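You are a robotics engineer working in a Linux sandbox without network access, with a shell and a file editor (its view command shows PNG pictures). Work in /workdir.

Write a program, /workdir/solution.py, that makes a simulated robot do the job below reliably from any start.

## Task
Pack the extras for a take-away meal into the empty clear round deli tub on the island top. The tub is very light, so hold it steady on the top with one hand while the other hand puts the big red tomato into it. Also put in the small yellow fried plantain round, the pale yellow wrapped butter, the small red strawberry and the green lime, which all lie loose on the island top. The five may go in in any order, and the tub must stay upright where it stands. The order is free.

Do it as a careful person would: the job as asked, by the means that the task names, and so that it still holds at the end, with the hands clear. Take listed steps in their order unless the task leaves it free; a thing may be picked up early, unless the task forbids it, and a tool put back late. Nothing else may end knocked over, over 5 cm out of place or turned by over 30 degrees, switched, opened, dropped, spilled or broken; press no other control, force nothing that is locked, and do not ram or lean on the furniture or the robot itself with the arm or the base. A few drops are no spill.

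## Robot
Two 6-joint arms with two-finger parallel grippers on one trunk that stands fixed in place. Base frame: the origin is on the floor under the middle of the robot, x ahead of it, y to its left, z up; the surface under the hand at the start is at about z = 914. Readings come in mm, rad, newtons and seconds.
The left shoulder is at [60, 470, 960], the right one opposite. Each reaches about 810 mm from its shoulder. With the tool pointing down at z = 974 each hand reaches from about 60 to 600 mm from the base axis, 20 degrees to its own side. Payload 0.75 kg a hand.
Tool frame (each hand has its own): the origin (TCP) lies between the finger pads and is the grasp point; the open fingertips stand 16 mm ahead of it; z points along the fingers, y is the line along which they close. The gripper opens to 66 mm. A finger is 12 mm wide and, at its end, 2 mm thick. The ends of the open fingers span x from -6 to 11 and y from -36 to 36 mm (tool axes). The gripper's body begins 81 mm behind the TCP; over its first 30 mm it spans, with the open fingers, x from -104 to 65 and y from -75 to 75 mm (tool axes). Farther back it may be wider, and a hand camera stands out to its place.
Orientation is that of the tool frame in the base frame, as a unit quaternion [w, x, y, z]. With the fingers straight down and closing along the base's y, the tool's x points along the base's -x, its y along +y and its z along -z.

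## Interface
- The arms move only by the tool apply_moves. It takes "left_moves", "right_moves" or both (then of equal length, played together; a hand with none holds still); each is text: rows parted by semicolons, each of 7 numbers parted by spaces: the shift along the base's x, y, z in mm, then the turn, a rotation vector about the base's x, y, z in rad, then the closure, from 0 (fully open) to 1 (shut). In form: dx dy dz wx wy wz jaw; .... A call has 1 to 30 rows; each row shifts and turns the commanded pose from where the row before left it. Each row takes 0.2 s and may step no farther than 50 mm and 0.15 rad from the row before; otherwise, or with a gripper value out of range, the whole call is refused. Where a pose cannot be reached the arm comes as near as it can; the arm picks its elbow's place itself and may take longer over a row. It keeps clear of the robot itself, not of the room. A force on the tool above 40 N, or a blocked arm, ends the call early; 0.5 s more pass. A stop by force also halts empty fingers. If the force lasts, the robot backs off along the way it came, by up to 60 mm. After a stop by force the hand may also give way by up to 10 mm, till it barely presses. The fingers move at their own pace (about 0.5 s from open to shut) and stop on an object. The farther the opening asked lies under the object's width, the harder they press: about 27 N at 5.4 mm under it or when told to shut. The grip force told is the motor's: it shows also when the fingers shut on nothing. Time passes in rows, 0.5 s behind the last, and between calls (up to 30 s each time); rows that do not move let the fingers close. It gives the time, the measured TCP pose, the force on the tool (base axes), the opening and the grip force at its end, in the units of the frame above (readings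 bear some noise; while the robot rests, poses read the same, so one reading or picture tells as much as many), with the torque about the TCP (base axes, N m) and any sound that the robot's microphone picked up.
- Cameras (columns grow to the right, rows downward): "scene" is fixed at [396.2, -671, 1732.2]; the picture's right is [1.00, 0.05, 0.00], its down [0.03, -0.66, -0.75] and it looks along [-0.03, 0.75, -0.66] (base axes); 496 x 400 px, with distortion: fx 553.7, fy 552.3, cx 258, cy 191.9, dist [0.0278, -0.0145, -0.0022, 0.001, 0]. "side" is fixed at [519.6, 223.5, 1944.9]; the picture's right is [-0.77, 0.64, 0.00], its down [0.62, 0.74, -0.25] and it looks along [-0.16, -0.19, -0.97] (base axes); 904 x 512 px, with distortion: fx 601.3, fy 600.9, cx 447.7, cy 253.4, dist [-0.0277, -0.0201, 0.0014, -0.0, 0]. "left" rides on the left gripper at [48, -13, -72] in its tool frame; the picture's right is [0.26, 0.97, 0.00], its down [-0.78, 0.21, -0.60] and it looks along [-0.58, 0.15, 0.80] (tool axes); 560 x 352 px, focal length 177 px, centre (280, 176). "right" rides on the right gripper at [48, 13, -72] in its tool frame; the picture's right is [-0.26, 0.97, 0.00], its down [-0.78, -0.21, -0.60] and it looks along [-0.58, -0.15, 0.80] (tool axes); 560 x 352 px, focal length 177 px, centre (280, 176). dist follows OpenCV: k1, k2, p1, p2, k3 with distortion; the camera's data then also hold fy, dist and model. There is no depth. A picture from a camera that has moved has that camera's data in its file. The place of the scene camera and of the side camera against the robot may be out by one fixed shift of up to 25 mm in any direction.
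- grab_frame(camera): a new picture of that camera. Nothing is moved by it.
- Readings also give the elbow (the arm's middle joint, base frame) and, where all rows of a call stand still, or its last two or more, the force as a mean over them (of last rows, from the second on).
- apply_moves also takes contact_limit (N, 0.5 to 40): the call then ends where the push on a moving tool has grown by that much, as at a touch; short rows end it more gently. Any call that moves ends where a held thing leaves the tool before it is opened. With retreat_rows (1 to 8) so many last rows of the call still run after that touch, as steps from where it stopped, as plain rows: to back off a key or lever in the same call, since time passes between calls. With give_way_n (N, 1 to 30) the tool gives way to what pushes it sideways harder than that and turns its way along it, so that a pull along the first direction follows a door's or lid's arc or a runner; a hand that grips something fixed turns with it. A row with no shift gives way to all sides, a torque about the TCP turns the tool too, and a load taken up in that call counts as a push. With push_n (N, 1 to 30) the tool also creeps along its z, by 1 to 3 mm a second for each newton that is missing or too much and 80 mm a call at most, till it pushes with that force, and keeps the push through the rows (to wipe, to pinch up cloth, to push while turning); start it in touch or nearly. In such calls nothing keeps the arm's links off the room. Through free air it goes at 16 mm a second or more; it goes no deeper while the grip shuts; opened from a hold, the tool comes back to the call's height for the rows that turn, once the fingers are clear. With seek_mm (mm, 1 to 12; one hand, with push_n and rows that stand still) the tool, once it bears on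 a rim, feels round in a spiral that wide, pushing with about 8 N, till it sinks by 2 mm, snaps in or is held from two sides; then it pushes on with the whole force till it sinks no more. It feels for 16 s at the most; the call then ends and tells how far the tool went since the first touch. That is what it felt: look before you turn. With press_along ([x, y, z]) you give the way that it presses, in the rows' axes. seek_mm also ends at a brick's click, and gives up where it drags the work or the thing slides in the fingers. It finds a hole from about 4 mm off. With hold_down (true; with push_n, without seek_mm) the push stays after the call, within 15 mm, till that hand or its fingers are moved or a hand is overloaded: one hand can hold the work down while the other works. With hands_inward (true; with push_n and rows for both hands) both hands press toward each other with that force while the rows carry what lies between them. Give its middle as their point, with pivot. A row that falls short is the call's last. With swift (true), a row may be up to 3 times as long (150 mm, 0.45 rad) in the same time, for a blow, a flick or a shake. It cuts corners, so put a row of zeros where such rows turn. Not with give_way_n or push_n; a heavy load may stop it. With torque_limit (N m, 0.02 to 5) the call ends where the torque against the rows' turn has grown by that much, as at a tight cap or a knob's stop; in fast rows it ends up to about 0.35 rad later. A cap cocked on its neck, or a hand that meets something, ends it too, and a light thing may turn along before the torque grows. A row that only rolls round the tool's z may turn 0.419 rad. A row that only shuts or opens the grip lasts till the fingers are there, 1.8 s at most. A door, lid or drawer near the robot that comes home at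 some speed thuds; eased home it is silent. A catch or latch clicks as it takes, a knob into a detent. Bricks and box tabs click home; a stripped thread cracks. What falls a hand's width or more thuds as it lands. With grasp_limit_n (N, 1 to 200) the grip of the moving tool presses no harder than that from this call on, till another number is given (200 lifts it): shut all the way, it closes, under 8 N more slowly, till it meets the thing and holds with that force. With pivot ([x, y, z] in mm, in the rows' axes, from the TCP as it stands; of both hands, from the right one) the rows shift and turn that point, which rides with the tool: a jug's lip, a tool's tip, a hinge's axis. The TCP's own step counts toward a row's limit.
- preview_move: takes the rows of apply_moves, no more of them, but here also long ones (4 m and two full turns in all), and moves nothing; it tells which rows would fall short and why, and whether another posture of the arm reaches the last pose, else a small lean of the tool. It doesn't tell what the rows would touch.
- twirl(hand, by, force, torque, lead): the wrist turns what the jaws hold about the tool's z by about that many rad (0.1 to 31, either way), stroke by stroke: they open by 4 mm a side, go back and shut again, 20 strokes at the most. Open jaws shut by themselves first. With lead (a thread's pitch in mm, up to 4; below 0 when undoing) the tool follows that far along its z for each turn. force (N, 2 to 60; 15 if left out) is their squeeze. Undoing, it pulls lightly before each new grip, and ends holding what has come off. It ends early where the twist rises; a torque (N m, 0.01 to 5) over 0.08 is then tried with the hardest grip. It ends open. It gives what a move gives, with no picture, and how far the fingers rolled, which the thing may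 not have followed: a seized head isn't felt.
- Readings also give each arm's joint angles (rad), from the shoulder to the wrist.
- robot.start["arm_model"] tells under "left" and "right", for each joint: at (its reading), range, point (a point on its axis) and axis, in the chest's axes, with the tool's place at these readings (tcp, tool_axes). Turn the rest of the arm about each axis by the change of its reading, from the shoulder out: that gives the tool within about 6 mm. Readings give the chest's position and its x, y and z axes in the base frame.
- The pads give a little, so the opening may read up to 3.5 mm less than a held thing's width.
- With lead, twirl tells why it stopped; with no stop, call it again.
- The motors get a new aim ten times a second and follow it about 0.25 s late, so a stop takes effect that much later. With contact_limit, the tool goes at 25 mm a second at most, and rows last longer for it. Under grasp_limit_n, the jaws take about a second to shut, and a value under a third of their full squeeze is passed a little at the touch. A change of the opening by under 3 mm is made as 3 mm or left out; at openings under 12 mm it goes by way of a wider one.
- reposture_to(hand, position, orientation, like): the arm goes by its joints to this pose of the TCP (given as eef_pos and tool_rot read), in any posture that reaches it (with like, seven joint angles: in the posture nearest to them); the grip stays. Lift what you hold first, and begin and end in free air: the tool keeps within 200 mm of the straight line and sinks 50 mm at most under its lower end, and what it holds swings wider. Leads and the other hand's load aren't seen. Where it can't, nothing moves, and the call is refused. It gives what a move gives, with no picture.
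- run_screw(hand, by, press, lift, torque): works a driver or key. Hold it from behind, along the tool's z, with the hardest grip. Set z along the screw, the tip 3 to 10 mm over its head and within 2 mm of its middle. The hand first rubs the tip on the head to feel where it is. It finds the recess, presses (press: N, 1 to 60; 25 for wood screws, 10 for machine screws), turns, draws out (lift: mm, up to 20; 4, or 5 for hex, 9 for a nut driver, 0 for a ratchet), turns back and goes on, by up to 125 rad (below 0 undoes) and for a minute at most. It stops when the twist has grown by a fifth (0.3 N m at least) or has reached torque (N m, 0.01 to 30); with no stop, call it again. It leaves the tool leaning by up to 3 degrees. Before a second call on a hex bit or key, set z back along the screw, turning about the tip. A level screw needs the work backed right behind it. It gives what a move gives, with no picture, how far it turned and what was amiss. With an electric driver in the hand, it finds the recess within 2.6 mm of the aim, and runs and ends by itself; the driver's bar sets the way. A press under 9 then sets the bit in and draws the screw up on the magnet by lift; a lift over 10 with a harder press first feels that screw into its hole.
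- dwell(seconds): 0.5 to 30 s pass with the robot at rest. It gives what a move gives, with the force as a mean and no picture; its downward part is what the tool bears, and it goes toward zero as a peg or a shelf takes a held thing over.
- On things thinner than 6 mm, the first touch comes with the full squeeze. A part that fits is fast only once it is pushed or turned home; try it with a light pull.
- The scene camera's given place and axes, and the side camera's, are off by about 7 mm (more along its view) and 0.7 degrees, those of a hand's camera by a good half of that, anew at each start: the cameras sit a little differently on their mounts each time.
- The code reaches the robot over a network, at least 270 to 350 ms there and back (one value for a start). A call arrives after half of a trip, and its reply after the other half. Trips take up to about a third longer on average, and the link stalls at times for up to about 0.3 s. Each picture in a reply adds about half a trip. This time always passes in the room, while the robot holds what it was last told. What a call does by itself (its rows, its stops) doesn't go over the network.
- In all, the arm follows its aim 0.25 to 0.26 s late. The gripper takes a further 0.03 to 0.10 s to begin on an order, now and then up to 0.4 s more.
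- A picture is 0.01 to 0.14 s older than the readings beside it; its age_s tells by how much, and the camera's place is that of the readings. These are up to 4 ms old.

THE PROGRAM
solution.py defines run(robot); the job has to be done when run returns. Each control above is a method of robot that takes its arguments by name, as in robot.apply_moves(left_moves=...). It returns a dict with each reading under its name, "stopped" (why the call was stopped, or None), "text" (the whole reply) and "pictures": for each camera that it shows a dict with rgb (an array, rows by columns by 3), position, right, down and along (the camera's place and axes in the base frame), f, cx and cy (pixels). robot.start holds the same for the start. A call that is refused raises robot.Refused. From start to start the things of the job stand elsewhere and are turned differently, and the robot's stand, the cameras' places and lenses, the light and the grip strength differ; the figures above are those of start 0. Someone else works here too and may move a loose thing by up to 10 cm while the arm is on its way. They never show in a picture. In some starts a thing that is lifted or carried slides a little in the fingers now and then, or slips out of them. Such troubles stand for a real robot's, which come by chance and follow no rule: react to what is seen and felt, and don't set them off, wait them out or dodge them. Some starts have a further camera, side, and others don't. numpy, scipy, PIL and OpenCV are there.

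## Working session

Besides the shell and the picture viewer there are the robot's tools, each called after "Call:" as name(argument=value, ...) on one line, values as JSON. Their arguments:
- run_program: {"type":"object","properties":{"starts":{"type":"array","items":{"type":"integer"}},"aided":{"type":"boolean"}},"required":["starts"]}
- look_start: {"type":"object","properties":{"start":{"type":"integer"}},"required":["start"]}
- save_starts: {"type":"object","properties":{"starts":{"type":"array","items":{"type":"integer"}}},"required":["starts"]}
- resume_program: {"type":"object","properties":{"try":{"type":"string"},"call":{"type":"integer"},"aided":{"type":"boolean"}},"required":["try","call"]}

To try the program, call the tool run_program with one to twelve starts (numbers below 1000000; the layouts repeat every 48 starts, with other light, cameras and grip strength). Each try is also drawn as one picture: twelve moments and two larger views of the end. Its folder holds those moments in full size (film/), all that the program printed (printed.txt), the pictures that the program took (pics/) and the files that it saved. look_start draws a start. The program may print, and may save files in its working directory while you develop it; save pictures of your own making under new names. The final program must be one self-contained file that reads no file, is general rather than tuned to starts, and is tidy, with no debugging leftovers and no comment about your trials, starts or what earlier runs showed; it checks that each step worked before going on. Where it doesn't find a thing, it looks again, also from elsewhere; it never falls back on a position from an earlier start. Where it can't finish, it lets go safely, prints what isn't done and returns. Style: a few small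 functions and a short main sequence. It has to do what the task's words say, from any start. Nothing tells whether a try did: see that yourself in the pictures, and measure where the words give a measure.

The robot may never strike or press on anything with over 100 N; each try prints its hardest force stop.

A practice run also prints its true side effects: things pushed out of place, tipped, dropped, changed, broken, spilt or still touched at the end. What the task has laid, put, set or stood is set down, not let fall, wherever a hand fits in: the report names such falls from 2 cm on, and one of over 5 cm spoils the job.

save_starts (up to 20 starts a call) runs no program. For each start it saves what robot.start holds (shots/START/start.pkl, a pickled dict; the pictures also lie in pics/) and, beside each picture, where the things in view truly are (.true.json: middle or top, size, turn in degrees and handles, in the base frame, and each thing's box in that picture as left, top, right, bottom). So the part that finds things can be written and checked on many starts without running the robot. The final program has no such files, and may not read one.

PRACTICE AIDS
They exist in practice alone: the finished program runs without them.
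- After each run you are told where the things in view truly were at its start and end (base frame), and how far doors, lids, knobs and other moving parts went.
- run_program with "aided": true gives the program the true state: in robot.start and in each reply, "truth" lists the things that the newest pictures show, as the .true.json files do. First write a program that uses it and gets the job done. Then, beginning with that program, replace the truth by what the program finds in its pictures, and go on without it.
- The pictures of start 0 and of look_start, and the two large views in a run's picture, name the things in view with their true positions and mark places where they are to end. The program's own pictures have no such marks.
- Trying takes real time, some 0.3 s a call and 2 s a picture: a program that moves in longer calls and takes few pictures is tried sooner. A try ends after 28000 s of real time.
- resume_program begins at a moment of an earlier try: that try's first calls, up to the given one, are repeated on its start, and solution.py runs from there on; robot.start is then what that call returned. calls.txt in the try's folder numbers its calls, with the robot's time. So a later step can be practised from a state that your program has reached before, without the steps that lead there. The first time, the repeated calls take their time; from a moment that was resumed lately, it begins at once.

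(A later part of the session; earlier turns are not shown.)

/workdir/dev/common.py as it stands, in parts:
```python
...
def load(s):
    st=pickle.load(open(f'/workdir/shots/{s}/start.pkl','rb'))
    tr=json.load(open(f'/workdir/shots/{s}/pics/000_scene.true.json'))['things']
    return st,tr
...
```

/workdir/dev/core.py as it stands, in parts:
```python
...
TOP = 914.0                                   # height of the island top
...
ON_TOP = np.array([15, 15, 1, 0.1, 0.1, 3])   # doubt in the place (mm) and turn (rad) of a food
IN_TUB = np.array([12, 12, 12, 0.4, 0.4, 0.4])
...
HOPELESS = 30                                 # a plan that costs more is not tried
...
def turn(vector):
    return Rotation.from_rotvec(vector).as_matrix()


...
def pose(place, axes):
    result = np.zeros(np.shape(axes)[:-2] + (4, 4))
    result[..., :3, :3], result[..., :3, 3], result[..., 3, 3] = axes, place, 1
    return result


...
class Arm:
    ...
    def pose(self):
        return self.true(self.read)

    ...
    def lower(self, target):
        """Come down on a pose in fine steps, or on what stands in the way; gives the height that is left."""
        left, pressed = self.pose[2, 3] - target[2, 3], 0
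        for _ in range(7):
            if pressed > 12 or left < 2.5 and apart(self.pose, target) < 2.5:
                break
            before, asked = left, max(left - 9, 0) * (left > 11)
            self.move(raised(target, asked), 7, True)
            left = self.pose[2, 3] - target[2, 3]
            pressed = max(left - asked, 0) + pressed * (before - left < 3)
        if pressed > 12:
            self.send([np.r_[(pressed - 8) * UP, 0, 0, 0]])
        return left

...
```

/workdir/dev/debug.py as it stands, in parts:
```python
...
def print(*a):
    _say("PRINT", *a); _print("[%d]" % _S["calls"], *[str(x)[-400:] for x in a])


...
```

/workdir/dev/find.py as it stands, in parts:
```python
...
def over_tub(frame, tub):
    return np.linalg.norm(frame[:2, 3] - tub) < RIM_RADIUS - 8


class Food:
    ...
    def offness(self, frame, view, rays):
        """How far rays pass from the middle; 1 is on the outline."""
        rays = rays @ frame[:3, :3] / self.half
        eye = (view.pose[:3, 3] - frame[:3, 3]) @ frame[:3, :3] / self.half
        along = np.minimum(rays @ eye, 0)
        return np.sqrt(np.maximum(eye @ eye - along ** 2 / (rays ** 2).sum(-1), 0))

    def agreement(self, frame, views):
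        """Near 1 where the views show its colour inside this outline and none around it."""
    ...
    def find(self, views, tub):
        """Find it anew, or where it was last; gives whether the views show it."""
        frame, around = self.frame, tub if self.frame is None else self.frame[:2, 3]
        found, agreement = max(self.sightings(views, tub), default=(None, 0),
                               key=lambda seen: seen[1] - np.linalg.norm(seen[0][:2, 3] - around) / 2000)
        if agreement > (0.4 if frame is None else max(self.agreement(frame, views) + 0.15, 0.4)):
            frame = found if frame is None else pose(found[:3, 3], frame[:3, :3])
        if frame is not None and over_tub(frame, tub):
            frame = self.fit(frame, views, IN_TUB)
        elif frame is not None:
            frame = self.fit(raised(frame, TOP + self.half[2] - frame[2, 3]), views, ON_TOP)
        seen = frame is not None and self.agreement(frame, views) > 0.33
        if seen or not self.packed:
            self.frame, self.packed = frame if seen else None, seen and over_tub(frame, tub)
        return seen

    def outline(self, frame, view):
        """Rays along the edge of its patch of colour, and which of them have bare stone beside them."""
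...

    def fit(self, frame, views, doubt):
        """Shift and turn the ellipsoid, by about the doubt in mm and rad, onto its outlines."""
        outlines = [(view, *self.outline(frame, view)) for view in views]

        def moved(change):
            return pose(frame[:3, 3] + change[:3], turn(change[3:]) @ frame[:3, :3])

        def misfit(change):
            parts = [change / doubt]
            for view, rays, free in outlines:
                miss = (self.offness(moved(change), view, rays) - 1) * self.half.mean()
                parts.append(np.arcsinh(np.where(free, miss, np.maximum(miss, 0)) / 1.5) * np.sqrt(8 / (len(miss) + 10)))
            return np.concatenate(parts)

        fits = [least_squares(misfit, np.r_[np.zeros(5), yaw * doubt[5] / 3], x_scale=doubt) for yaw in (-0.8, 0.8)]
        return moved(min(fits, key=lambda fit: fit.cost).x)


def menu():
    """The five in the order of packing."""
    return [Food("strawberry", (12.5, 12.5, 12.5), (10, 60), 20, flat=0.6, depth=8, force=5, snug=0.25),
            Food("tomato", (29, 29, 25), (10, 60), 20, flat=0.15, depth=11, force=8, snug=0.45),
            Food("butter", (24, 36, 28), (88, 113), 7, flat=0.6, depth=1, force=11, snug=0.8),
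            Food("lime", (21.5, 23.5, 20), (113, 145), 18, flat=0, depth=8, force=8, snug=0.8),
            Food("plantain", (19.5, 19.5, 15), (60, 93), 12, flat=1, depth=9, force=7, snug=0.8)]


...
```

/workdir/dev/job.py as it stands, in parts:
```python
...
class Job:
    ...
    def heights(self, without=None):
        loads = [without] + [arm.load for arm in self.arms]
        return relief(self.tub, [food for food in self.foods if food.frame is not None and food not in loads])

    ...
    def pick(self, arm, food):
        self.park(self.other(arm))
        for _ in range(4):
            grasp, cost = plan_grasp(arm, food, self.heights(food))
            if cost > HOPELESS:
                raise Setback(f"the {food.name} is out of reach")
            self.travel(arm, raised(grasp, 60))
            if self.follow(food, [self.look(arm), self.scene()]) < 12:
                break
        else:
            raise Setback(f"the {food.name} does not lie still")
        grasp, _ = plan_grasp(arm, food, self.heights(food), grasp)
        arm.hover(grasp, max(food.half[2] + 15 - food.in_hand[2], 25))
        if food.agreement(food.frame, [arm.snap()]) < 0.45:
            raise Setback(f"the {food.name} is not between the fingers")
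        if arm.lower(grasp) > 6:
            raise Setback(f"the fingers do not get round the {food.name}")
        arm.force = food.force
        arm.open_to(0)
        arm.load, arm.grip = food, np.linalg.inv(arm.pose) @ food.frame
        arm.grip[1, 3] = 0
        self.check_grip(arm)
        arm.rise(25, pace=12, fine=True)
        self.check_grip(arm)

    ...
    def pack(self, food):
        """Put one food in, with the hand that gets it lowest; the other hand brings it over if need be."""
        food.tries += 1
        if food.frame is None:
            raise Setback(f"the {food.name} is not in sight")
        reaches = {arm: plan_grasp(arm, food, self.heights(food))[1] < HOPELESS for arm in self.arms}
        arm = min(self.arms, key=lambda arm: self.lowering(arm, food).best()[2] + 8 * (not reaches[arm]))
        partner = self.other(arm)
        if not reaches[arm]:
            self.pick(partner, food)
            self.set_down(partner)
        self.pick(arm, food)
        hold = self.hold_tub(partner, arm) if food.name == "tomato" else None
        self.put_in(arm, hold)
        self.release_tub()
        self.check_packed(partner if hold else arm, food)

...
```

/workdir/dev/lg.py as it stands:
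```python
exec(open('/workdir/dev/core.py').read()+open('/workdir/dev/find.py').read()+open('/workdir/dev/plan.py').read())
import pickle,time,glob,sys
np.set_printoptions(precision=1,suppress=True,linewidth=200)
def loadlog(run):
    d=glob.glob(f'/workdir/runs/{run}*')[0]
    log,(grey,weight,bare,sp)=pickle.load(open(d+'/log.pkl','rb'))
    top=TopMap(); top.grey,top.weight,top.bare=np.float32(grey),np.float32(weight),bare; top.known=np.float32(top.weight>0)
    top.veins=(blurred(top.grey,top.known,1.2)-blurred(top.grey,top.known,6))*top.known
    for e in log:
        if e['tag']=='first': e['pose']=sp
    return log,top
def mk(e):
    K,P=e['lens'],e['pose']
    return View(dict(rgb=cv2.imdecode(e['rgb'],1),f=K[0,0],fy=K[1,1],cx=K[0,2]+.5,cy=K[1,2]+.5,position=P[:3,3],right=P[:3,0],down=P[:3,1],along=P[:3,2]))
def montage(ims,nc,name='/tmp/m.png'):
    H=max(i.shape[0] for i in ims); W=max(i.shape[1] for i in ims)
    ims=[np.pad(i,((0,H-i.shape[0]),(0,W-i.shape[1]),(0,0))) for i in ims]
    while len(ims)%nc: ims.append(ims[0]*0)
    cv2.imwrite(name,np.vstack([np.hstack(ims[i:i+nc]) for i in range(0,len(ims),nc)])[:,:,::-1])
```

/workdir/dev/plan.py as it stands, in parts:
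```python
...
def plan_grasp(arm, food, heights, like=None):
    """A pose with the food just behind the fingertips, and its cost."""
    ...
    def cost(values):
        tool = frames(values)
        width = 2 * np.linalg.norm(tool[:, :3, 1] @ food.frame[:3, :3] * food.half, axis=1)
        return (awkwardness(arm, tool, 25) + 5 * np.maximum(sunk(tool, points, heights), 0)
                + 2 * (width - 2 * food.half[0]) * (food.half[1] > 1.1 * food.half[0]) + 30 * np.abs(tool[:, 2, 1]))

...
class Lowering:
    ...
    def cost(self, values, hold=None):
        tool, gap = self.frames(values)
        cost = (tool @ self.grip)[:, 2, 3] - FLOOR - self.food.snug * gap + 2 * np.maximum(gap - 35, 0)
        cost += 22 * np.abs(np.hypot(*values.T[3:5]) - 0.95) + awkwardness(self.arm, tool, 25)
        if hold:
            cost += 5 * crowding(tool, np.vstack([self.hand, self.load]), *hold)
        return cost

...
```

```bash
cd /workdir/dev; sed -i "s|d=glob.glob(f'/workdir/runs/{run}\*')\[0\]|d=sorted(glob.glob(f'/workdir/runs/{run}*'))[0]|" lg.py; python3 - <<'EOF'
import numpy as np
from scipy.spatial import ConvexHull
V=np.load('butter_pts.npy'); com=np.array([0,0,-7.])
H=ConvexHull(V); rest={}
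for eq,s in zip(H.equations,H.simplices):
    n,d=eq[:3],-(eq[3]+eq[:3]@com); p=com+n*d; a,b,c=V[s]; M=np.c_[b-a,c-a]; uv=np.linalg.lstsq(M,p-a,rcond=None)[0]
    if uv.min()>0 and uv.sum()<1: print('stable n',n.round(2),'tilt %.0f h %.0f'%(np.degrees(np.arccos(-n[2])),d),end=' widths ');e1=np.cross(n,[0,0,1.] if abs(n[2])<.9 else [0,1.,0]);e1/=np.linalg.norm(e1);e2=np.cross(n,e1);print([int(np.ptp(V@(np.cos(t)*e1+np.sin(t)*e2))) for t in np.radians(np.arange(0,180,15))])
exec(open('lg.py').read())
for run in sorted(glob.glob('/workdir/runs/02*')+glob.glob('/workdir/runs/019*')):
    log,top=loadlog(run.split('/')[-1]); out=[]; last=None
    for e in log:
        if not e['foods'] or e['foods']['butter'][0] is None or e['foods']['butter'][1] or any(h[2]=='butter' for h in e['hands']): continue
        F=e['foods']['butter'][0]; t=e['truth']['butter']
        if last is not None and np.allclose(F,last): continue
        last=F; yaw=np.degrees(np.arctan2(F[1,1],F[0,1])); d=F[:2,3]-t['centre'][:2]
        out.append('%d:%+.0f°/%.0f'%(e['call'],(yaw-t['yaw']+90)%180-90,np.hypot(*d)))
    print(run[-11:],*out)
EOF
cat x1.py; grep -l "butter" ../runs/0*/log.txt | wc -l
```

```text
stable n [0.13 0.97 0.19] tilt 101 h 21 widths [72, 73, 72, 73, 72, 69, 63, 66, 70, 71, 72, 70]
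stable n [ 0.19 -0.98  0.09] tilt 95 h 23 widths [70, 68, 68, 67, 66, 63, 63, 69, 73, 73, 72, 71]
stable n [-0.94 -0.29  0.16] tilt 99 h 34 widths [50, 55, 61, 66, 68, 66, 63, 65, 65, 64, 61, 54]
stable n [-0.95 -0.26  0.19] tilt 101 h 34 widths [49, 54, 61, 66, 68, 66, 63, 64, 65, 64, 60, 53]
stable n [-0.98  0.04  0.18] tilt 100 h 35 widths [48, 49, 56, 63, 66, 66, 63, 64, 64, 61, 57, 51]
stable n [ 0.14 -0.98  0.16] tilt 99 h 23 widths [71, 68, 68, 67, 65, 63, 64, 70, 73, 73, 72, 72]
stable n [-0.92 -0.21  0.34] tilt 110 h 34 widths [48, 54, 61, 67, 69, 68, 65, 64, 63, 62, 58, 52]
stable n [-0.94 -0.24  0.23] tilt 104 h 34 widths [49, 54, 60, 66, 68, 67, 63, 64, 65, 63, 59, 53]
stable n [-0.98 -0.    0.19] tilt 101 h 35 widths [47, 48, 56, 64, 67, 66, 63, 64, 64, 62, 58, 51]
stable n [-0.9  -0.11  0.42] tilt 115 h 34 widths [48, 51, 59, 66, 69, 69, 66, 63, 62, 60, 57, 51]
stable n [0.9  0.25 0.35] tilt 111 h 32 widths [49, 54, 63, 69, 71, 72, 70, 68, 66, 61, 55, 50]
stable n [ 0.93 -0.23  0.29] tilt 107 h 35 widths [50, 50, 58, 63, 67, 68, 70, 70, 69, 67, 62, 55]
stable n [-0.86  0.24  0.46] tilt 117 h 33 widths [51, 51, 54, 62, 67, 69, 69, 66, 62, 61, 58, 53]
stable n [ 0.  0. -1.] tilt 0 h 24 widths [72, 71, 67, 63, 58, 49, 47, 51, 57, 63, 66, 69]
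/019_start0 17:-2°/4 91:+0°/3
/019_start1 17:-2°/3 94:-3°/2 97:-3°/2
019_start17 18:-2°/5 93:+6°/5 96:+1°/3
019_start20 17:-4°/1 110:-1°/4
/019_start3 17:-5°/3 117:-3°/6 149:-11°/3 152:-3°/3 180:-9°/3 183:-1°/1
/019_start4 17:-1°/5 118:-3°/6
/019_start5 17:-11°/2 118:-10°/4
/019_start6 17:+3°/3 90:-1°/0
/020_start1 17:-2°/3 92:-3°/3
020_start11 17:-10°/4 92:-9°/6 95:-11°/3
020_start13 17:-3°/3 119:-4°/3 148:-6°/4 151:-4°/5
020_start21 17:-11°/1 92:-4°/1
020_start23 17:-5°/3 89:-4°/1
020_start33 17:+6°/4 92:-2°/4
020_start34 18:-6°/5 92:-4°/3 121:-80°/4 124:-6°/9
020_start36 17:-5°/4 116:-5°/7
/020_start5 17:-9°/2 113:-3°/5 116:-9°/2
/020_start6 17:+2°/3 88:-1°/0 110:+1°/4 113:-0°/2
/020_start7 17:-5°/2 90:-7°/3
/020_start9 17:-10°/5 117:-6°/3 147:-10°/5 150:-8°/3 180:+0°/4 183:+1°/1


def _plain_run(robot):
    global GRIP_FORCE
    job = Job(robot); job.survey()
    x, y = _T["deli tub"]["centre"][:2]
    GRIP_FORCE = FORCES[min(FORCES, key=lambda k: np.hypot(k[0] - x, k[1] - y))]
    print("force", GRIP_FORCE)
    food = job.foods[2]
    arm = min(job.arms, key=lambda arm: plan_grasp(arm, food, job.heights(food))[1])
    def trial(food, arm):
        job.pick(arm, food); start = arm.pose
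        def tell(): 
            t = _T[food.name]; return " | w %.1f f %.1f dz %.0f tilt %d" % (arm.width, _CALLS[-1][2][arm.side + "_grasp_force"], t["centre"][2] - arm.pose[2, 3], t["tilt"])
        out = tell()
        arm.move(pose(start[:3, 3] + [-20, 0, 15], start[:3, :3]), 30); out += tell()
        arm.move(start, 30); out += tell()
        arm.lower(raised(arm.pose, TOP + food.half[2] + 1 - (arm.pose @ arm.grip)[2, 3])); job.let_go(arm)
        print(food.name, "depth", food.in_hand[2], out, "after", _T[food.name]["tilt"])
    for depth in (-5, 1, -5, 1, 8):
        food.in_hand[2] = depth
        if not attempt(trial, food, arm): attempt(job.free_hands)
    for food in job.foods:
        if food.name != "butter":
            arm = min(job.arms, key=lambda arm: plan_grasp(arm, food, job.heights(food))[1])
            if not attempt(trial, food, arm): attempt(job.free_hands)
    job.free_hands()
FORCES = {(444,72):5,(518,38):9,(465,122):14,(510,131):27}
33
```

```bash
cd /workdir/dev; python3 - <<'EOF'
s=open('find.py').read()
old=s[s.index("        if agreement > (0.4 if frame is None"):s.index("        seen = frame is not None")]
new='''        if agreement > (0.4 if frame is None else max(self.agreement(frame, views) + 0.15, 0.4)):
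            frame = found
        if frame is not None and over_tub(frame, tub):
            frame = self.fit([frame], views, IN_TUB)
        elif frame is not None:
            upright = pose([*frame[:2, 3], TOP + self.half[2]], np.eye(3))
            toppled = pose([*frame[:2, 3], TOP + self.half[0]], turn([0, np.pi / 2, 0]))
            frame = self.fit([upright, toppled] if self.tries > 1 else [upright], views, ON_TOP)
'''
s=s.replace(old,new)
old=s[s.index("    def fit(self"):s.index("def menu")]
new='''    def fit(self, frames, views, doubt):
        """Shift and turn one of these frames, by about the doubt in mm and rad, onto the outlines."""
        outlines = [(view, *self.outline(frames[0], view)) for view in views]

        def moved(change, frame):
            return pose(frame[:3, 3] + change[:3], turn(change[3:]) @ frame[:3, :3])

        def misfit(change, frame):
            parts = [change / doubt]
            for view, rays, free in outlines:
                miss = (self.offness(moved(change, frame), view, rays) - 1) * self.half.mean()
                parts.append(np.arcsinh(np.where(free, miss, np.maximum(miss, 0)) / 1.5) * np.sqrt(8 / (len(miss) + 10)))
            return np.concatenate(parts)

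        fits = [(least_squares(misfit, np.r_[np.zeros(5), yaw * doubt[5] / 3], x_scale=doubt, args=[frame]), frame)
                for frame in frames for yaw in (-0.8, 0.8)]
        best, frame = min(fits, key=lambda fit: fit[0].cost)
        self.cost = [f[0].cost for f in fits] # DEV
        return moved(best.x, frame)


'''
s=s.replace(old,new)
open('find.py','w').write(s)
s=open('core.py').read()
s=s.replace("before, asked = left, max(left - 9, 0) * (left > 11)","step = min(9, 14 - pressed)\n            before, asked = left, (left - step) * (left > step + 2)")
s=s.replace("for _ in range(7):\n            if pressed > 12","for _ in range(8):\n            if pressed > 12")
open('core.py','w').write(s)
s=open('job.py').read()
s=s.replace("if arm.lower(grasp) > 6:","if arm.lower(grasp) > 2 + 4 * food.tries:")
s=s.replace("""        reaches = {arm: plan_grasp(arm, food, self.heights(food))[1] < HOPELESS for arm in self.arms}
""","""        costs = {arm: plan_grasp(arm, food, self.heights(food))[1] for arm in self.arms}
        reaches = {arm: costs[arm] < min(costs.values()) + 8 for arm in self.arms}
""")
open('job.py','w').write(s)
EOF
cat > q8.py <<'EOF'
exec(open('lg.py').read())
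for run in sorted(sum([glob.glob('/workdir/runs/'+a+'*') for a in sys.argv[1:]],[])):
    try: log,top=loadlog(run.split('/')[-1])
    except Exception: continue
    out=[]
    for a,b in zip(log,log[1:]):
        if not(a['tag']!='scene' and b['tag']=='scene' and b['call']==a['call']+1): continue
        t=b['truth']['butter']; c=np.array(t['centre'])
        if np.linalg.norm(a['pose'][:2,3]-c[:2])>130 or c[2]>952 or np.linalg.norm(c[:2]-b['tub'])<60 or any(h[2] for h in a['hands']): continue
        h=a['hands'][a['tag']=='right'][0]
        if np.linalg.norm(h[:2,3]-c[:2])>30: continue
        f=menu()[2]; f.tries=2; f.frame=pose(c+[3,3,0],np.eye(3)); f.find([mk(a),mk(b)],b['tub']); F=f.frame
        if F is None: continue
        out.append('%d tilt%d %s %.1f/%.1f e%s y%.0f'%(a['call'],t['tilt'],'UP' if abs(F[2,2])>.7 else 'LY',min(f.cost[:2]),min(f.cost[2:]),np.round(F[:2,3]-c[:2]),(np.degrees(np.arctan2(F[1,1],F[0,1]))-t['yaw']+90)%180-90))
    print(run[-11:],*out,sep=' | ')
EOF
python3 q8.py 020 019 016 015
```

```text
/015_start0 | 79 tilt0 UP 12.8/15.5 e[-1. -2.] y0 | 109 tilt100 LY 19.2/15.8 e[-1. -8.] y6 | 112 tilt100 LY 20.7/14.5 e[-3. -5.] y2 | 141 tilt111 LY 27.8/18.1 e[-2. -7.] y-16 | 269 tilt100 LY 30.3/22.7 e[-2. -5.] y23 | 302 tilt100 LY 19.0/15.3 e[-2. -7.] y7
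/015_start2 | 101 tilt0 LY 13.5/10.7 e[1. 1.] y-2
/015_start8 | 98 tilt0 UP 12.5/15.8 e[-1. -2.] y0 | 128 tilt0 UP 12.5/15.1 e[-2. -3.] y-1
016_start15 | 16 tilt0 UP 12.7/15.2 e[-0. -1.] y-2 | 33 tilt0 UP 13.7/16.6 e[ 0. -2.] y-1 | 50 tilt0 UP 14.5/17.7 e[-0. -2.] y-2 | 67 tilt0 UP 12.7/15.3 e[ 0. -1.] y-1 | 84 tilt0 UP 14.6/17.3 e[-0. -2.] y-2
/016_start2 | 17 tilt0 LY 14.5/13.6 e[ 0. -0.] y-0 | 35 tilt0 LY 14.7/14.1 e[ 1. -0.] y0 | 73 tilt100 LY 21.7/15.1 e[-1.  2.] y35
/016_start3 | 16 tilt0 UP 10.2/12.0 e[0. 1.] y-2 | 36 tilt0 UP 16.9/21.7 e[-1.  1.] y-2 | 56 tilt0 UP 17.7/21.9 e[2. 4.] y-7 | 77 tilt0 UP 20.6/25.4 e[-3. -1.] y-3 | 97 tilt0 UP 19.0/22.8 e[3. 6.] y-9
/016_start8 | 16 tilt0 UP 11.9/15.0 e[-1. -3.] y0 | 33 tilt0 UP 12.0/15.3 e[-1. -2.] y1 | 51 tilt0 UP 12.3/14.8 e[-1. -3.] y-1 | 69 tilt0 UP 12.2/14.5 e[-1. -2.] y-1 | 86 tilt0 UP 13.0/14.8 e[-1. -2.] y1
/019_start0 | 88 tilt0 UP 13.8/16.2 e[-1. -2.] y-0
/019_start1 | 94 tilt0 LY 10.0/9.7 e[ 2. -2.] y-2
019_start17 | 93 tilt0 UP 12.9/14.8 e[-1. -3.] y1
019_start20 | 107 tilt0 UP 11.9/14.3 e[ 3. -3.] y-1
/019_start3 | 114 tilt0 UP 6.7/8.3 e[-1.  6.] y-2 | 149 tilt0 UP 11.2/12.7 e[-2.  2.] y-2 | 180 tilt0 UP 4.1/5.9 e[-1.  0.] y-1
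/019_start4 | 115 tilt0 UP 11.7/12.3 e[ 5. -3.] y-4
/019_start5 | 115 tilt0 UP 16.9/19.4 e[4. 1.] y-11
/019_start6 | 87 tilt0 UP 12.9/15.0 e[-0. -0.] y-1
/020_start1 | 89 tilt0 LY 10.9/10.6 e[ 1. -4.] y-3
020_start11 | 92 tilt0 LY 14.6/14.5 e[2. 2.] y-11
020_start13 | 116 tilt0 UP 13.2/14.1 e[2. 1.] y-4 | 148 tilt0 LY 12.1/10.6 e[5. 4.] y-11
020_start21 | 89 tilt0 LY 11.6/9.3 e[ 3. -1.] y2
020_start23 | 86 tilt0 UP 13.3/14.8 e[-1.  1.] y-4
020_start33 | 89 tilt0 LY 14.2/13.8 e[4. 4.] y5
020_start34 | 89 tilt0 LY 9.3/8.6 e[1. 4.] y-2 | 121 tilt100 LY 23.7/17.6 e[-6.  1.] y-5
020_start36 | 113 tilt0 UP 11.6/16.2 e[ 6. -5.] y-4
/020_start5 | 113 tilt0 LY 15.4/13.6 e[4. 1.] y-17
/020_start6 | 85 tilt0 UP 12.6/14.9 e[ 0. -0.] y-1 | 110 tilt0 UP 13.3/14.5 e[-0. -2.] y-1
/020_start7 | 87 tilt0 LY 9.1/8.6 e[ 3. -3.] y-7
/020_start9 | 114 tilt0 UP 16.3/19.2 e[-2.  1.] y-5 | 147 tilt0 UP 15.5/21.5 e[-3. -1.] y-9 | 180 tilt0 UP 16.1/21.6 e[-1. -1.] y-0
```

```bash
cd /workdir/dev; ls; wc -l core.py find.py plan.py job.py debug.py; cat build.sh; cat core.py
```

```text
a.py
b.py
build.sh
butter_pts.npy
c.py
common.py
core.py
d1.py
d2.py
d3.py
d4.py
d5.py
d6.py
d7.py
d8.py
d9.py
debug.py
e.py
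final.py
find.py
h1.py
h2.py
h3.py
hull_butter.npy
job.py
job1.sh
kin.py
lg.py
m.py
old1
old2
old3
p1.py
p2.py
pk.py
pk2.py
pk3.py
plan.py
q1.py
q2.py
q3.py
q4.py
q5.py
q6.py
q7.py
q8.py
s1.py
scan.sh
sim.py
sv.sh
t1.py
t10.py
t11.py
t12.py
t13.py
t2.py
t3.py
t4.py
t5.py
t6.py
t7.py
t8.py
t9.py
v.py
v2.py
va.py
vb.py
vis.py
w.sh
x1.py
  418 core.py
  150 find.py
  196 plan.py
  286 job.py
  129 debug.py
 1179 total
#!/bin/sh
cd /workdir/dev
cat core.py find.py plan.py job.py > final.py
if [ "$1" = final ]; then cp final.py ../solution.py; else cat final.py debug.py $1 > ../solution.py; fi
python3 -m py_compile ../solution.py && wc -l final.py; rm -rf ../__pycache__
import itertools

import cv2
import numpy as np
from scipy.optimize import least_squares
from scipy.spatial.transform import Rotation

TOP = 914.0                                   # height of the island top
MAP_X, MAP_Y, MAP_ROWS, MAP_COLS = 150, -650, 700, 1300   # the map: 1 mm a cell, rows along x
UP = np.array([0.0, 0.0, 1.0])
REACH, WRIST = 578, 200                       # shoulder to wrist at the most, wrist to TCP
FLOOR, RIM = TOP + 5, TOP + 78                # the tub
FOOT_RADIUS, RIM_RADIUS, WALL = 44, 55, 3     # its outline and the thickness of its wall
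ON_TOP = np.array([15, 15, 1, 0.1, 0.1, 3])   # doubt in the place (mm) and turn (rad) of a food
IN_TUB = np.array([12, 12, 12, 0.4, 0.4, 0.4])
TALLEST = TOP + 62                            # no loose food stands higher
HOPELESS = 30                                 # a plan that costs more is not tried


class Setback(Exception):
    """A step did not work."""


# ---------------------------------------------------------------- geometry

def turn(vector):
    return Rotation.from_rotvec(vector).as_matrix()


def turn_of(matrix):
    return Rotation.from_matrix(matrix).as_rotvec()


def pose(place, axes):
    result = np.zeros(np.shape(axes)[:-2] + (4, 4))
    result[..., :3, :3], result[..., :3, 3], result[..., 3, 3] = axes, place, 1
    return result


def raised(frame, height):
    return pose(frame[..., :3, 3] + np.multiply.outer(height, UP), frame[..., :3, :3])


def apart(frame, other):
    return np.linalg.norm(frame[:2, 3] - other[:2, 3])


def placed(frame, points):
    return points @ np.swapaxes(frame[..., :3, :3], -1, -2) + frame[..., None, :3, 3]


def tool_axes(angles):
    """Fingers down, yawed by the third angle and leaned toward x and y by the first two."""
    angles = np.asarray(angles, float)
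    return turn(angles[..., [1, 0, 2]] * [1, -1, 0]) @ turn(angles * UP) * [-1, 1, -1]


def tool_angles(axes):
    lean = axes[:2, 2] / np.sinc(np.arccos(np.clip(-axes[2, 2], -1, 1)) / np.pi)
    side = turn([-lean[1], lean[0], 0]) @ axes[:, 1]
    return np.r_[lean, np.arctan2(-side[0], side[1])]


def yaw_of(frames):
    return np.arctan2(-frames[:, 0, 1], frames[:, 1, 1])


def circle(count):
    angles = 2 * np.pi * np.arange(count) / count
    return np.c_[np.cos(angles), np.sin(angles)]


def search(cost, low, high):
    """The values between these bounds with the least cost, and that cost."""
    random, low, high = np.random.default_rng(0), np.array(low, float), np.array(high, float)
    tries = random.uniform(low, high, (8, 300, len(low)))
    costs = np.concatenate([cost(batch) for batch in tries])
    best, least = np.vstack(tries)[costs.argsort()[:24]], np.sort(costs)[:24]
    for spread in np.geomspace(0.08, 0.004, 24):
        tries = np.clip(best + spread * (high - low) * random.normal(size=(10, *best.shape)), low, high)
        costs = np.vstack([cost(np.vstack(tries)).reshape(10, -1), least])
        best, least = np.concatenate([tries, best[None]])[costs.argmin(0), np.arange(24)], costs.min(0)
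    return best[least.argmin()], least.min()


# ---------------------------------------------------------------- pictures

def blurred(image, mask, sigma):
    return cv2.GaussianBlur(image * mask, (0, 0), sigma) / (cv2.GaussianBlur(mask, (0, 0), sigma) + 1e-4)


class View:
    """A picture, its camera's pose and what each pixel shows."""

    def __init__(self, picture):
        self.lens = np.array([[picture["f"], 0, picture["cx"] - 0.5],
                              [0, picture.get("fy", picture["f"]), picture["cy"] - 0.5], [0, 0, 1]])
        self.rgb = cv2.undistort(np.ascontiguousarray(picture["rgb"]), self.lens,
                                 np.array(picture.get("dist", [0] * 5), float))
        axes = turn(turn_of(np.c_[picture["right"], picture["down"], picture["along"]]))
        self.pose = pose(picture["position"], axes)
        soft = cv2.GaussianBlur(self.rgb.astype(np.float32), (0, 0), 0.9)
        level = soft.mean(2)
        low, high = np.percentile(level[level > 0.5 * np.percentile(level, 95)], [30, 80])
        white = np.median(soft[(level >= low) & (level <= high)], 0)
        self.light, self.a, self.b = cv2.split(cv2.cvtColor(np.minimum(0.75 * soft / white, 1), cv2.COLOR_RGB2LAB))
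        self.chroma = np.hypot(self.a, self.b)
        self.hue = np.degrees(np.arctan2(self.b, self.a))
        self.dark = cv2.morphologyEx(np.uint8((self.light < 42) & (self.chroma < 14)), cv2.MORPH_OPEN, np.ones((5, 5)))
        coloured = cv2.morphologyEx(np.uint8((self.chroma > 13) | (self.b - self.a > 7)), cv2.MORPH_OPEN, np.ones((3, 3)))
        self.stone = 1 - cv2.dilate(self.dark | coloured, np.ones((7, 7)))
        self.grey = np.log(self.rgb.astype(np.float32).mean(2) + 8)

    def pixels(self, points):
        seen = (points - self.pose[:3, 3]) @ self.pose[:3, :3] @ self.lens.T
        return seen[..., :2] / np.maximum(seen[..., 2:], 1e-3)

    def rays(self, pixels):
        rays = np.c_[pixels, np.ones(len(pixels))] @ np.linalg.inv(self.lens).T @ self.pose[:3, :3].T
        return rays / np.linalg.norm(rays, axis=1)[:, None]

    def ground(self, pixels, height=TOP):
        rays = self.rays(pixels)
        return self.pose[:3, 3] + rays * (height - self.pose[2, 3]) / rays[:, 2:]

    def flat(self, step=1):
        """The picture laid onto the top as map cells, and a weight for each cell."""
        x, y = np.ogrid[MAP_X:MAP_X + MAP_ROWS:step, MAP_Y:MAP_Y + MAP_COLS:step]
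        eye, axes = self.pose[:3, 3], self.pose[:3, :3]
        warp = self.lens @ axes.T @ np.c_[[0, step, 0], [step, 0, 0], [MAP_X, MAP_Y, TOP] - eye]
        grey, stone = (cv2.warpPerspective(image, warp, (y.size, x.size), flags=cv2.INTER_LINEAR | cv2.WARP_INVERSE_MAP)
                       for image in (self.grey, self.stone))
        depth = (x - eye[0]) * axes[0, 2] + (y - eye[1]) * axes[1, 2] + (TOP - eye[2]) * axes[2, 2]
        grain = depth ** 2 / self.lens[0, 0] / (eye[2] - TOP)
        usable = (depth > 10) & (grain < 5) & (np.hypot(x - eye[0], y - eye[1]) < 3 * (eye[2] - TOP))
        return grey, np.float32(stone * usable / np.maximum(grain, 1.5) ** 2)


def match_patches(image, mask, reference, known, half, reach, stride):
    """Cells of the image and where their patches lie in the reference."""
    size = 2 * half + 1
    enough = (cv2.blur(mask, (size, size)) > 0.8) & (cv2.blur(known, (size, size)) > 0.5)
    padded = np.pad(reference, reach)
    pairs = []
    for i, j in np.argwhere(enough[half:-half:stride, half:-half:stride]) * stride:
        fit = cv2.matchTemplate(padded[i:i + size + 2 * reach, j:j + size + 2 * reach],
                                image[i:i + size, j:j + size], cv2.TM_CCORR_NORMED)
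        _, best, _, (u, v) = cv2.minMaxLoc(fit)
        if best > 0.55 and 0 < u < 2 * reach and 0 < v < 2 * reach:
            before, after = fit[[v - 1, v], [u, u - 1]], fit[[v + 1, v], [u, u + 1]]
            peak = np.array([v, u]) + (after - before) / (2 * (2 * best - after - before) + 1e-9)
            pairs.append([[i, j], [i, j] + peak - reach])
    return np.reshape(pairs, (-1, 2, 2)) + half


def nudged(frame, change):
    return pose(frame[:3, 3] + change[:3], turn(change[3:] / 200) @ frame[:3, :3])


class TopMap:
    """The veins of the stone top, by which any picture of it can be placed."""

    def __init__(self):
        self.total = np.zeros((MAP_ROWS, MAP_COLS), np.float32)
        self.weight = np.zeros((MAP_ROWS, MAP_COLS), np.float32)
        self.bare = np.zeros((MAP_ROWS, MAP_COLS), np.uint8)

    def add(self, view):
        grey, weight = view.flat()
        mask = np.float32(weight > 0)
        weight = weight * cv2.blur(mask, (15, 15)) ** 4
        self.total += weight * (grey - blurred(grey, mask, 25))
        self.weight += weight
        self.known = np.float32(self.weight > 0)
        self.grey = self.total / (self.weight + 1e-9)
        self.veins = (blurred(self.grey, self.known, 1.2) - blurred(self.grey, self.known, 6)) * self.known

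    def place(self, view, doubt=90):
        """Correct the view's pose; gives its matched pixels and their places, or None."""
        guess = view.pose
        for step, half, reach, stride, slack in ((2, 12, doubt // 2, 8, 5.0), (1, 18, 10, 16, 1.5), (1, 16, 4, 14, 1.0)):
            grey, weight = view.flat(step)
            mask = np.float32(weight > 0)
            veins = (blurred(grey, mask, max(1.2 / step, 0.9)) - blurred(grey, mask, 6 / step)) * mask
            reference = cv2.resize(self.veins, None, fx=1 / step, fy=1 / step, interpolation=cv2.INTER_AREA)
            pairs = match_patches(veins, mask, reference, self.known[::step, ::step], half, reach, stride)
            pairs = step * pairs + [MAP_X, MAP_Y]
            agree = cv2.findHomography(pairs[:, 0], pairs[:, 1], cv2.RANSAC, slack)[1] if len(pairs) > 11 else None
            if agree is None or agree.sum() < (12 if step > 1 else 30):
                view.pose = guess
                return None
            seen, places = np.insert(pairs[agree.ravel() > 0], 2, TOP, axis=2).transpose(1, 0, 2)
            pixels, before = view.pixels(seen), view.pose

            def misfit(change):
                view.pose = nudged(before, change)
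                return np.r_[(view.ground(pixels) - places)[:, :2].ravel(), change / 40]

            misfit(least_squares(misfit, np.zeros(6), loss="soft_l1", f_scale=0.5).x)
        for i, j in np.int32(places[:, :2] - [MAP_X, MAP_Y]):
            self.bare[i - 15:i + 15, j - 15:j + 15] = 1
        return pixels, places


def adjust(scene, views, matches, read_places):
    """Fit the scene camera's pose so that the hand views agree with it and with the arms' readings."""
    pairs = [(pixels[::1 + len(pixels) // 120], scene.pixels(places[::1 + len(pixels) // 120]))
             for pixels, places in matches]
    cameras = [scene, *views]
    before = [camera.pose for camera in cameras]

    def misfit(changes):
        for camera, frame, change in zip(cameras, before, changes.reshape(-1, 6)):
            camera.pose = nudged(frame, change)
        return np.concatenate([(view.pixels(scene.ground(other)) - own).ravel()
                               for view, (own, other) in zip(views, pairs)]
                              + [(view.pose[:3, 3] - place) / 8 for view, place in zip(views, read_places)]
                              + [changes[:3] / 40])

    misfit(least_squares(misfit, np.zeros(6 * len(cameras)), loss="soft_l1").x)


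# ---------------------------------------------------------------- arms

class Arm:
    """One arm: its kinematics, the lag of its soft joints and where its hand truly is."""

    JOINTS = [0, 1, 3, 4, 5, 6]
    SAG = np.array([0, 48, 35, 0, -80, 0]) * 1e-6         # rad for each mm of lever
    FRICTION = np.array([3, 3, 7, 3.7, 5.5, 3.5]) * 1e-3  # rad
    LOAD_FRICTION = np.array([0, 30, 9, 0, 0, 0]) * 1e-6  # rad for each mm of lever

    def __init__(self, robot, side):
        self.robot, self.side = robot, side
        model, chest = robot.start["arm_model"][side], np.array(robot.start["chest position"])
        self.home, self.limits, self.points, self.axes = (
            np.array(model[key])[self.JOINTS] for key in ("at", "range", "point", "axis"))
        self.points = self.points + chest
        self.shoulder = self.points[1]
        self.home_pose = pose(model["tcp"] + chest, turn(turn_of(np.transpose(model["tool_axes"]))))
        self.slack = np.zeros(6)       # for each joint, the side from which its friction is taken up
        self.jaw, self.force = 0.0, 5
        self.error = np.eye(4)         # the true pose against the one read
        self.outward = np.sign(self.shoulder[1])
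        self.load = self.grip = None   # the food in the hand, and its frame in tool axes
        self.note(robot.start)
        first = View(robot.start["pictures"][side])
        self.mount = np.linalg.inv(self.read) @ first.pose
        self.brightest = first.rgb.max(2)
        self.fit_mount(first)

    def note(self, reply):
        axes = Rotation.from_quat(np.roll(reply[self.side + "_tool_rot"], -1)).as_matrix()
        self.read = pose(reply[self.side + "_eef_pos"], axes)
        self.joints = self.solve(self.read, np.array(reply[self.side + "_joint angles"])[self.JOINTS])
        self.width = reply[self.side + "_gripper_width"]

    def true(self, frame):
        return pose(frame[..., :3, 3] + self.error[:3, 3], frame[..., :3, :3] @ self.error[:3, :3])

    def as_read(self, frame):
        return pose(frame[..., :3, 3] - self.error[:3, 3], frame[..., :3, :3] @ self.error[:3, :3].T)

    @property
    def pose(self):
        return self.true(self.read)

    def forward(self, joints):
        frame, axes, points = np.eye(4), [], []
        for spin, axis, point in zip(turn(self.axes * (joints - self.home)[:, None]), self.axes, self.points):
            axes.append(frame[:3, :3] @ axis)
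            points.append(frame[:3, :3] @ point + frame[:3, 3])
            frame = frame @ pose(point - spin @ point, spin)
        frame = frame @ self.home_pose
        return frame, np.vstack([np.cross(axes, frame[:3, 3] - points).T, 200 * np.transpose(axes)])

    def solve(self, target, joints, fine=False):
        """The joint angles for a pose. Fine moves leave the shoulder still and lean the tool a little instead."""
        weights = np.repeat([1, 0.15 if fine else 1], 3)
        for _ in range(40):
            frame, jacobian = self.forward(joints)
            miss = weights * np.r_[target[:3, 3] - frame[:3, 3], 200 * turn_of(target[:3, :3] @ frame[:3, :3].T)]
            jacobian = weights[:, None] * jacobian * [1, not fine, 1, 1, 1, 1]
            step = np.linalg.solve(jacobian.T @ jacobian + 4 * np.eye(6), jacobian.T @ miss)
            joints = np.clip(joints + step * 0.3 / max(np.abs(step).max(), 0.3), *self.limits.T)
            if np.abs(step).max() < 1e-4:
                break
        return joints

    def lag(self, joints):
        """How far each joint sags under its command, and how far its friction lets it trail."""
        lever = self.forward(joints)[1][2]
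        return self.SAG * lever, self.FRICTION + self.LOAD_FRICTION * np.abs(lever)

    def aim(self, joints):
        """The command that leaves the soft joints at these angles."""
        sag, band = self.lag(joints)
        return self.forward(joints + sag + self.slack * band)[0]

    def strain(self, frames):
        """How far poses lie beyond the arm's reach or its wrist's easy range; 0 within them."""
        frames = self.as_read(frames)
        wrist = frames[:, :3, 3] - WRIST * frames[:, :3, 2] - self.shoulder
        span = np.linalg.norm(wrist, axis=1)
        side = np.cross(UP, wrist) / np.hypot(*wrist.T[:2])[:, None]
        forearm = (turn(side * np.arccos(np.minimum(span / 606, 1))[:, None]) @ wrist[..., None])[..., 0] / span[:, None]
        hinge = np.cross(forearm, frames[:, :3, 2])
        bend = np.arccos(np.clip((forearm * frames[:, :3, 2]).sum(1), -1, 1))
        twist = np.arctan2((hinge * np.cross(forearm, side)).sum(1), (hinge * side).sum(1))
        roll = np.arctan2((hinge * frames[:, :3, 0]).sum(1), (hinge * frames[:, :3, 1]).sum(1))
        roll += 2 * np.pi * np.round((np.arctan2(wrist[:, 1], wrist[:, 0]) - yaw_of(frames) - roll) / (2 * np.pi))
        beyond = np.maximum([0.35 - bend, bend - 2.1, np.abs(twist) - 1.3, np.abs(roll) - 2.8], 0)
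        return np.maximum(span - REACH, 0) + np.maximum(220 - span, 0) + 100 * beyond.sum(0)

    def within_reach(self, frame):
        """The pose, leaned away from the shoulder as far as the arm's length asks."""
        place, axes = self.as_read(frame)[:3, 3], self.as_read(frame)[:3, :3]
        span, spin = np.linalg.norm(place - self.shoulder), np.cross(axes[:, 2], place - self.shoulder)
        allowed = np.arccos(np.clip((span ** 2 + WRIST ** 2 - (REACH + 2) ** 2) / (2 * WRIST * span), -1, 1))
        excess = max(np.arccos(axes[:, 2] @ (place - self.shoulder) / span) - allowed, 0)
        return self.true(pose(place, turn(excess * spin / np.linalg.norm(spin)) @ axes))

    def path(self, end, pace):
        ends = np.array([np.r_[frame[:3, 3], tool_angles(frame[:3, :3])] for frame in (self.pose, end)])
        change = ends[1] - ends[0]
        steps = np.linspace(*ends, 2 + int(max(np.linalg.norm(change[:3]) / pace, np.linalg.norm(change[3:]) / 0.1)))
        return [self.within_reach(frame) for frame in pose(steps[1:, :3], tool_axes(steps[1:, 3:]))]

    def rows(self, target, pace, fine):
        joints, aims = self.joints, [self.aim(self.joints)]
        for frame in self.path(target, pace):
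            before, joints = joints, self.solve(self.as_read(frame), joints, fine)
            self.slack = np.clip(self.slack + (joints - before) / 0.003, -1, 1) * [1, not fine, 1, 1, 1, 1]
            aims.append(self.aim(joints))
        return [np.r_[aim[:3, 3] - last[:3, 3], turn_of(aim[:3, :3] @ last[:3, :3].T)] for last, aim in zip(aims, aims[1:])]

    def move(self, target, pace=30, fine=False):
        """Go straight to a pose, by so many mm a row. Friction alone can stop a stretched arm; it then goes on."""
        for _ in range(4):
            stopped = self.send(self.rows(target, pace, fine))
            if not stopped:
                return
            if np.linalg.norm(self.read[:3] @ [0, 0, -WRIST, 1] - self.shoulder) < 530:
                break
        raise Setback(stopped)

    def rise(self, height, **options):
        if height > 2:
            self.move(raised(self.pose, height), **options)

    def hover(self, target, height=28):
        """Come to a place above a pose from which fine moves reach it."""
        above = self.solve(self.as_read(raised(target, height)), self.solve(self.as_read(target), self.joints), True)
        self.move(self.true(self.forward(above)[0]), 20)

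    def lower(self, target):
        """Come down on a pose in fine steps, or on what stands in the way; gives the height that is left."""
        left, pressed = self.pose[2, 3] - target[2, 3], 0
        for _ in range(8):
            if pressed > 12 or left < 2.5 and apart(self.pose, target) < 2.5:
                break
            step = min(9, 14 - pressed)
            before, asked = left, (left - step) * (left > step + 2)
            self.move(raised(target, asked), 7, True)
            left = self.pose[2, 3] - target[2, 3]
            pressed = max(left - asked, 0) + pressed * (before - left < 3)
        if pressed > 12:
            self.send([np.r_[(pressed - 8) * UP, 0, 0, 0]])
        return left

    def send(self, rows, **options):
        """Play rows; gives why they were stopped, if they were."""
        lines = []
        for row in rows:
            parts = int(max(np.linalg.norm(row[:3]) / 49, np.linalg.norm(row[3:]) / 0.145)) + 1
            lines += [" ".join(f"{value:.5f}" for value in (*row / parts, self.jaw))] * parts
        for first in range(0, len(lines), 30):
            reply = self.robot.apply_moves(**{self.side + "_moves": ";".join(lines[first:first + 30])}, **options)
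            self.note(reply)
            if reply["stopped"]:
                self.slack = np.clip(-np.divide(*self.lag(self.joints)), -1, 1)
                if "left the tool" in reply["stopped"]:
                    food, self.load = self.load, None
                    raise Setback(f"the {food.name if food else 'tub'} slipped from the fingers")
                return reply["stopped"]

    def open_to(self, width):
        self.jaw = float(np.clip(1 - width / 66, 0, 1))
        self.send([np.zeros(6)], grasp_limit_n=self.force)

    def fit_mount(self, view):
        """Place the camera on the hand by the corners of the open fingertips."""
        self.brightest = np.maximum(self.brightest, view.rgb.max(2))
        near = np.sign(self.mount[1, 3])
        tips = np.array([[8, 33.5 * near, 16], [8, -33.5 * near, 16]])
        before, view.pose = view.pose, self.mount
        found = []
        for pixel, way in zip(view.pixels(tips), ([-near, -1], [0.3 * near, -1])):
            corner = np.int32(pixel) - 22
            patch = cv2.resize(self.brightest[corner[1]:corner[1] + 44, corner[0]:corner[0] + 44], None, fx=4, fy=4)
            _, labels, stats, _ = cv2.connectedComponentsWithStats(np.uint8(patch < np.mean(np.percentile(patch, [3, 70]))))
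            finger = np.argwhere(labels == 1 + stats[1:, 4].argmax())[:, ::-1]
            found.append(corner + (finger[finger @ way > (finger @ way).max() - 1.5].mean(0) + 0.5) / 4 - 0.5)
        rays = view.rays(np.array(found))
        across = np.eye(3) - rays[:, :, None] * rays[:, None, :]
        self.mount = pose(np.linalg.solve(across.sum(0), np.einsum("nij,nj->i", across, tips)), self.mount[:3, :3])
        view.pose = before

    def snap(self):
        view = View(self.robot.grab_frame(camera=self.side)["pictures"][self.side])
        if self.width > 65.5:
            self.fit_mount(view)
        view.pose = self.pose @ self.mount
        return view

    def trust(self, view):
        hand = view.pose @ np.linalg.inv(self.mount)
        self.error = pose(hand[:3, 3] - self.read[:3, 3], self.read[:3, :3].T @ hand[:3, :3])
```

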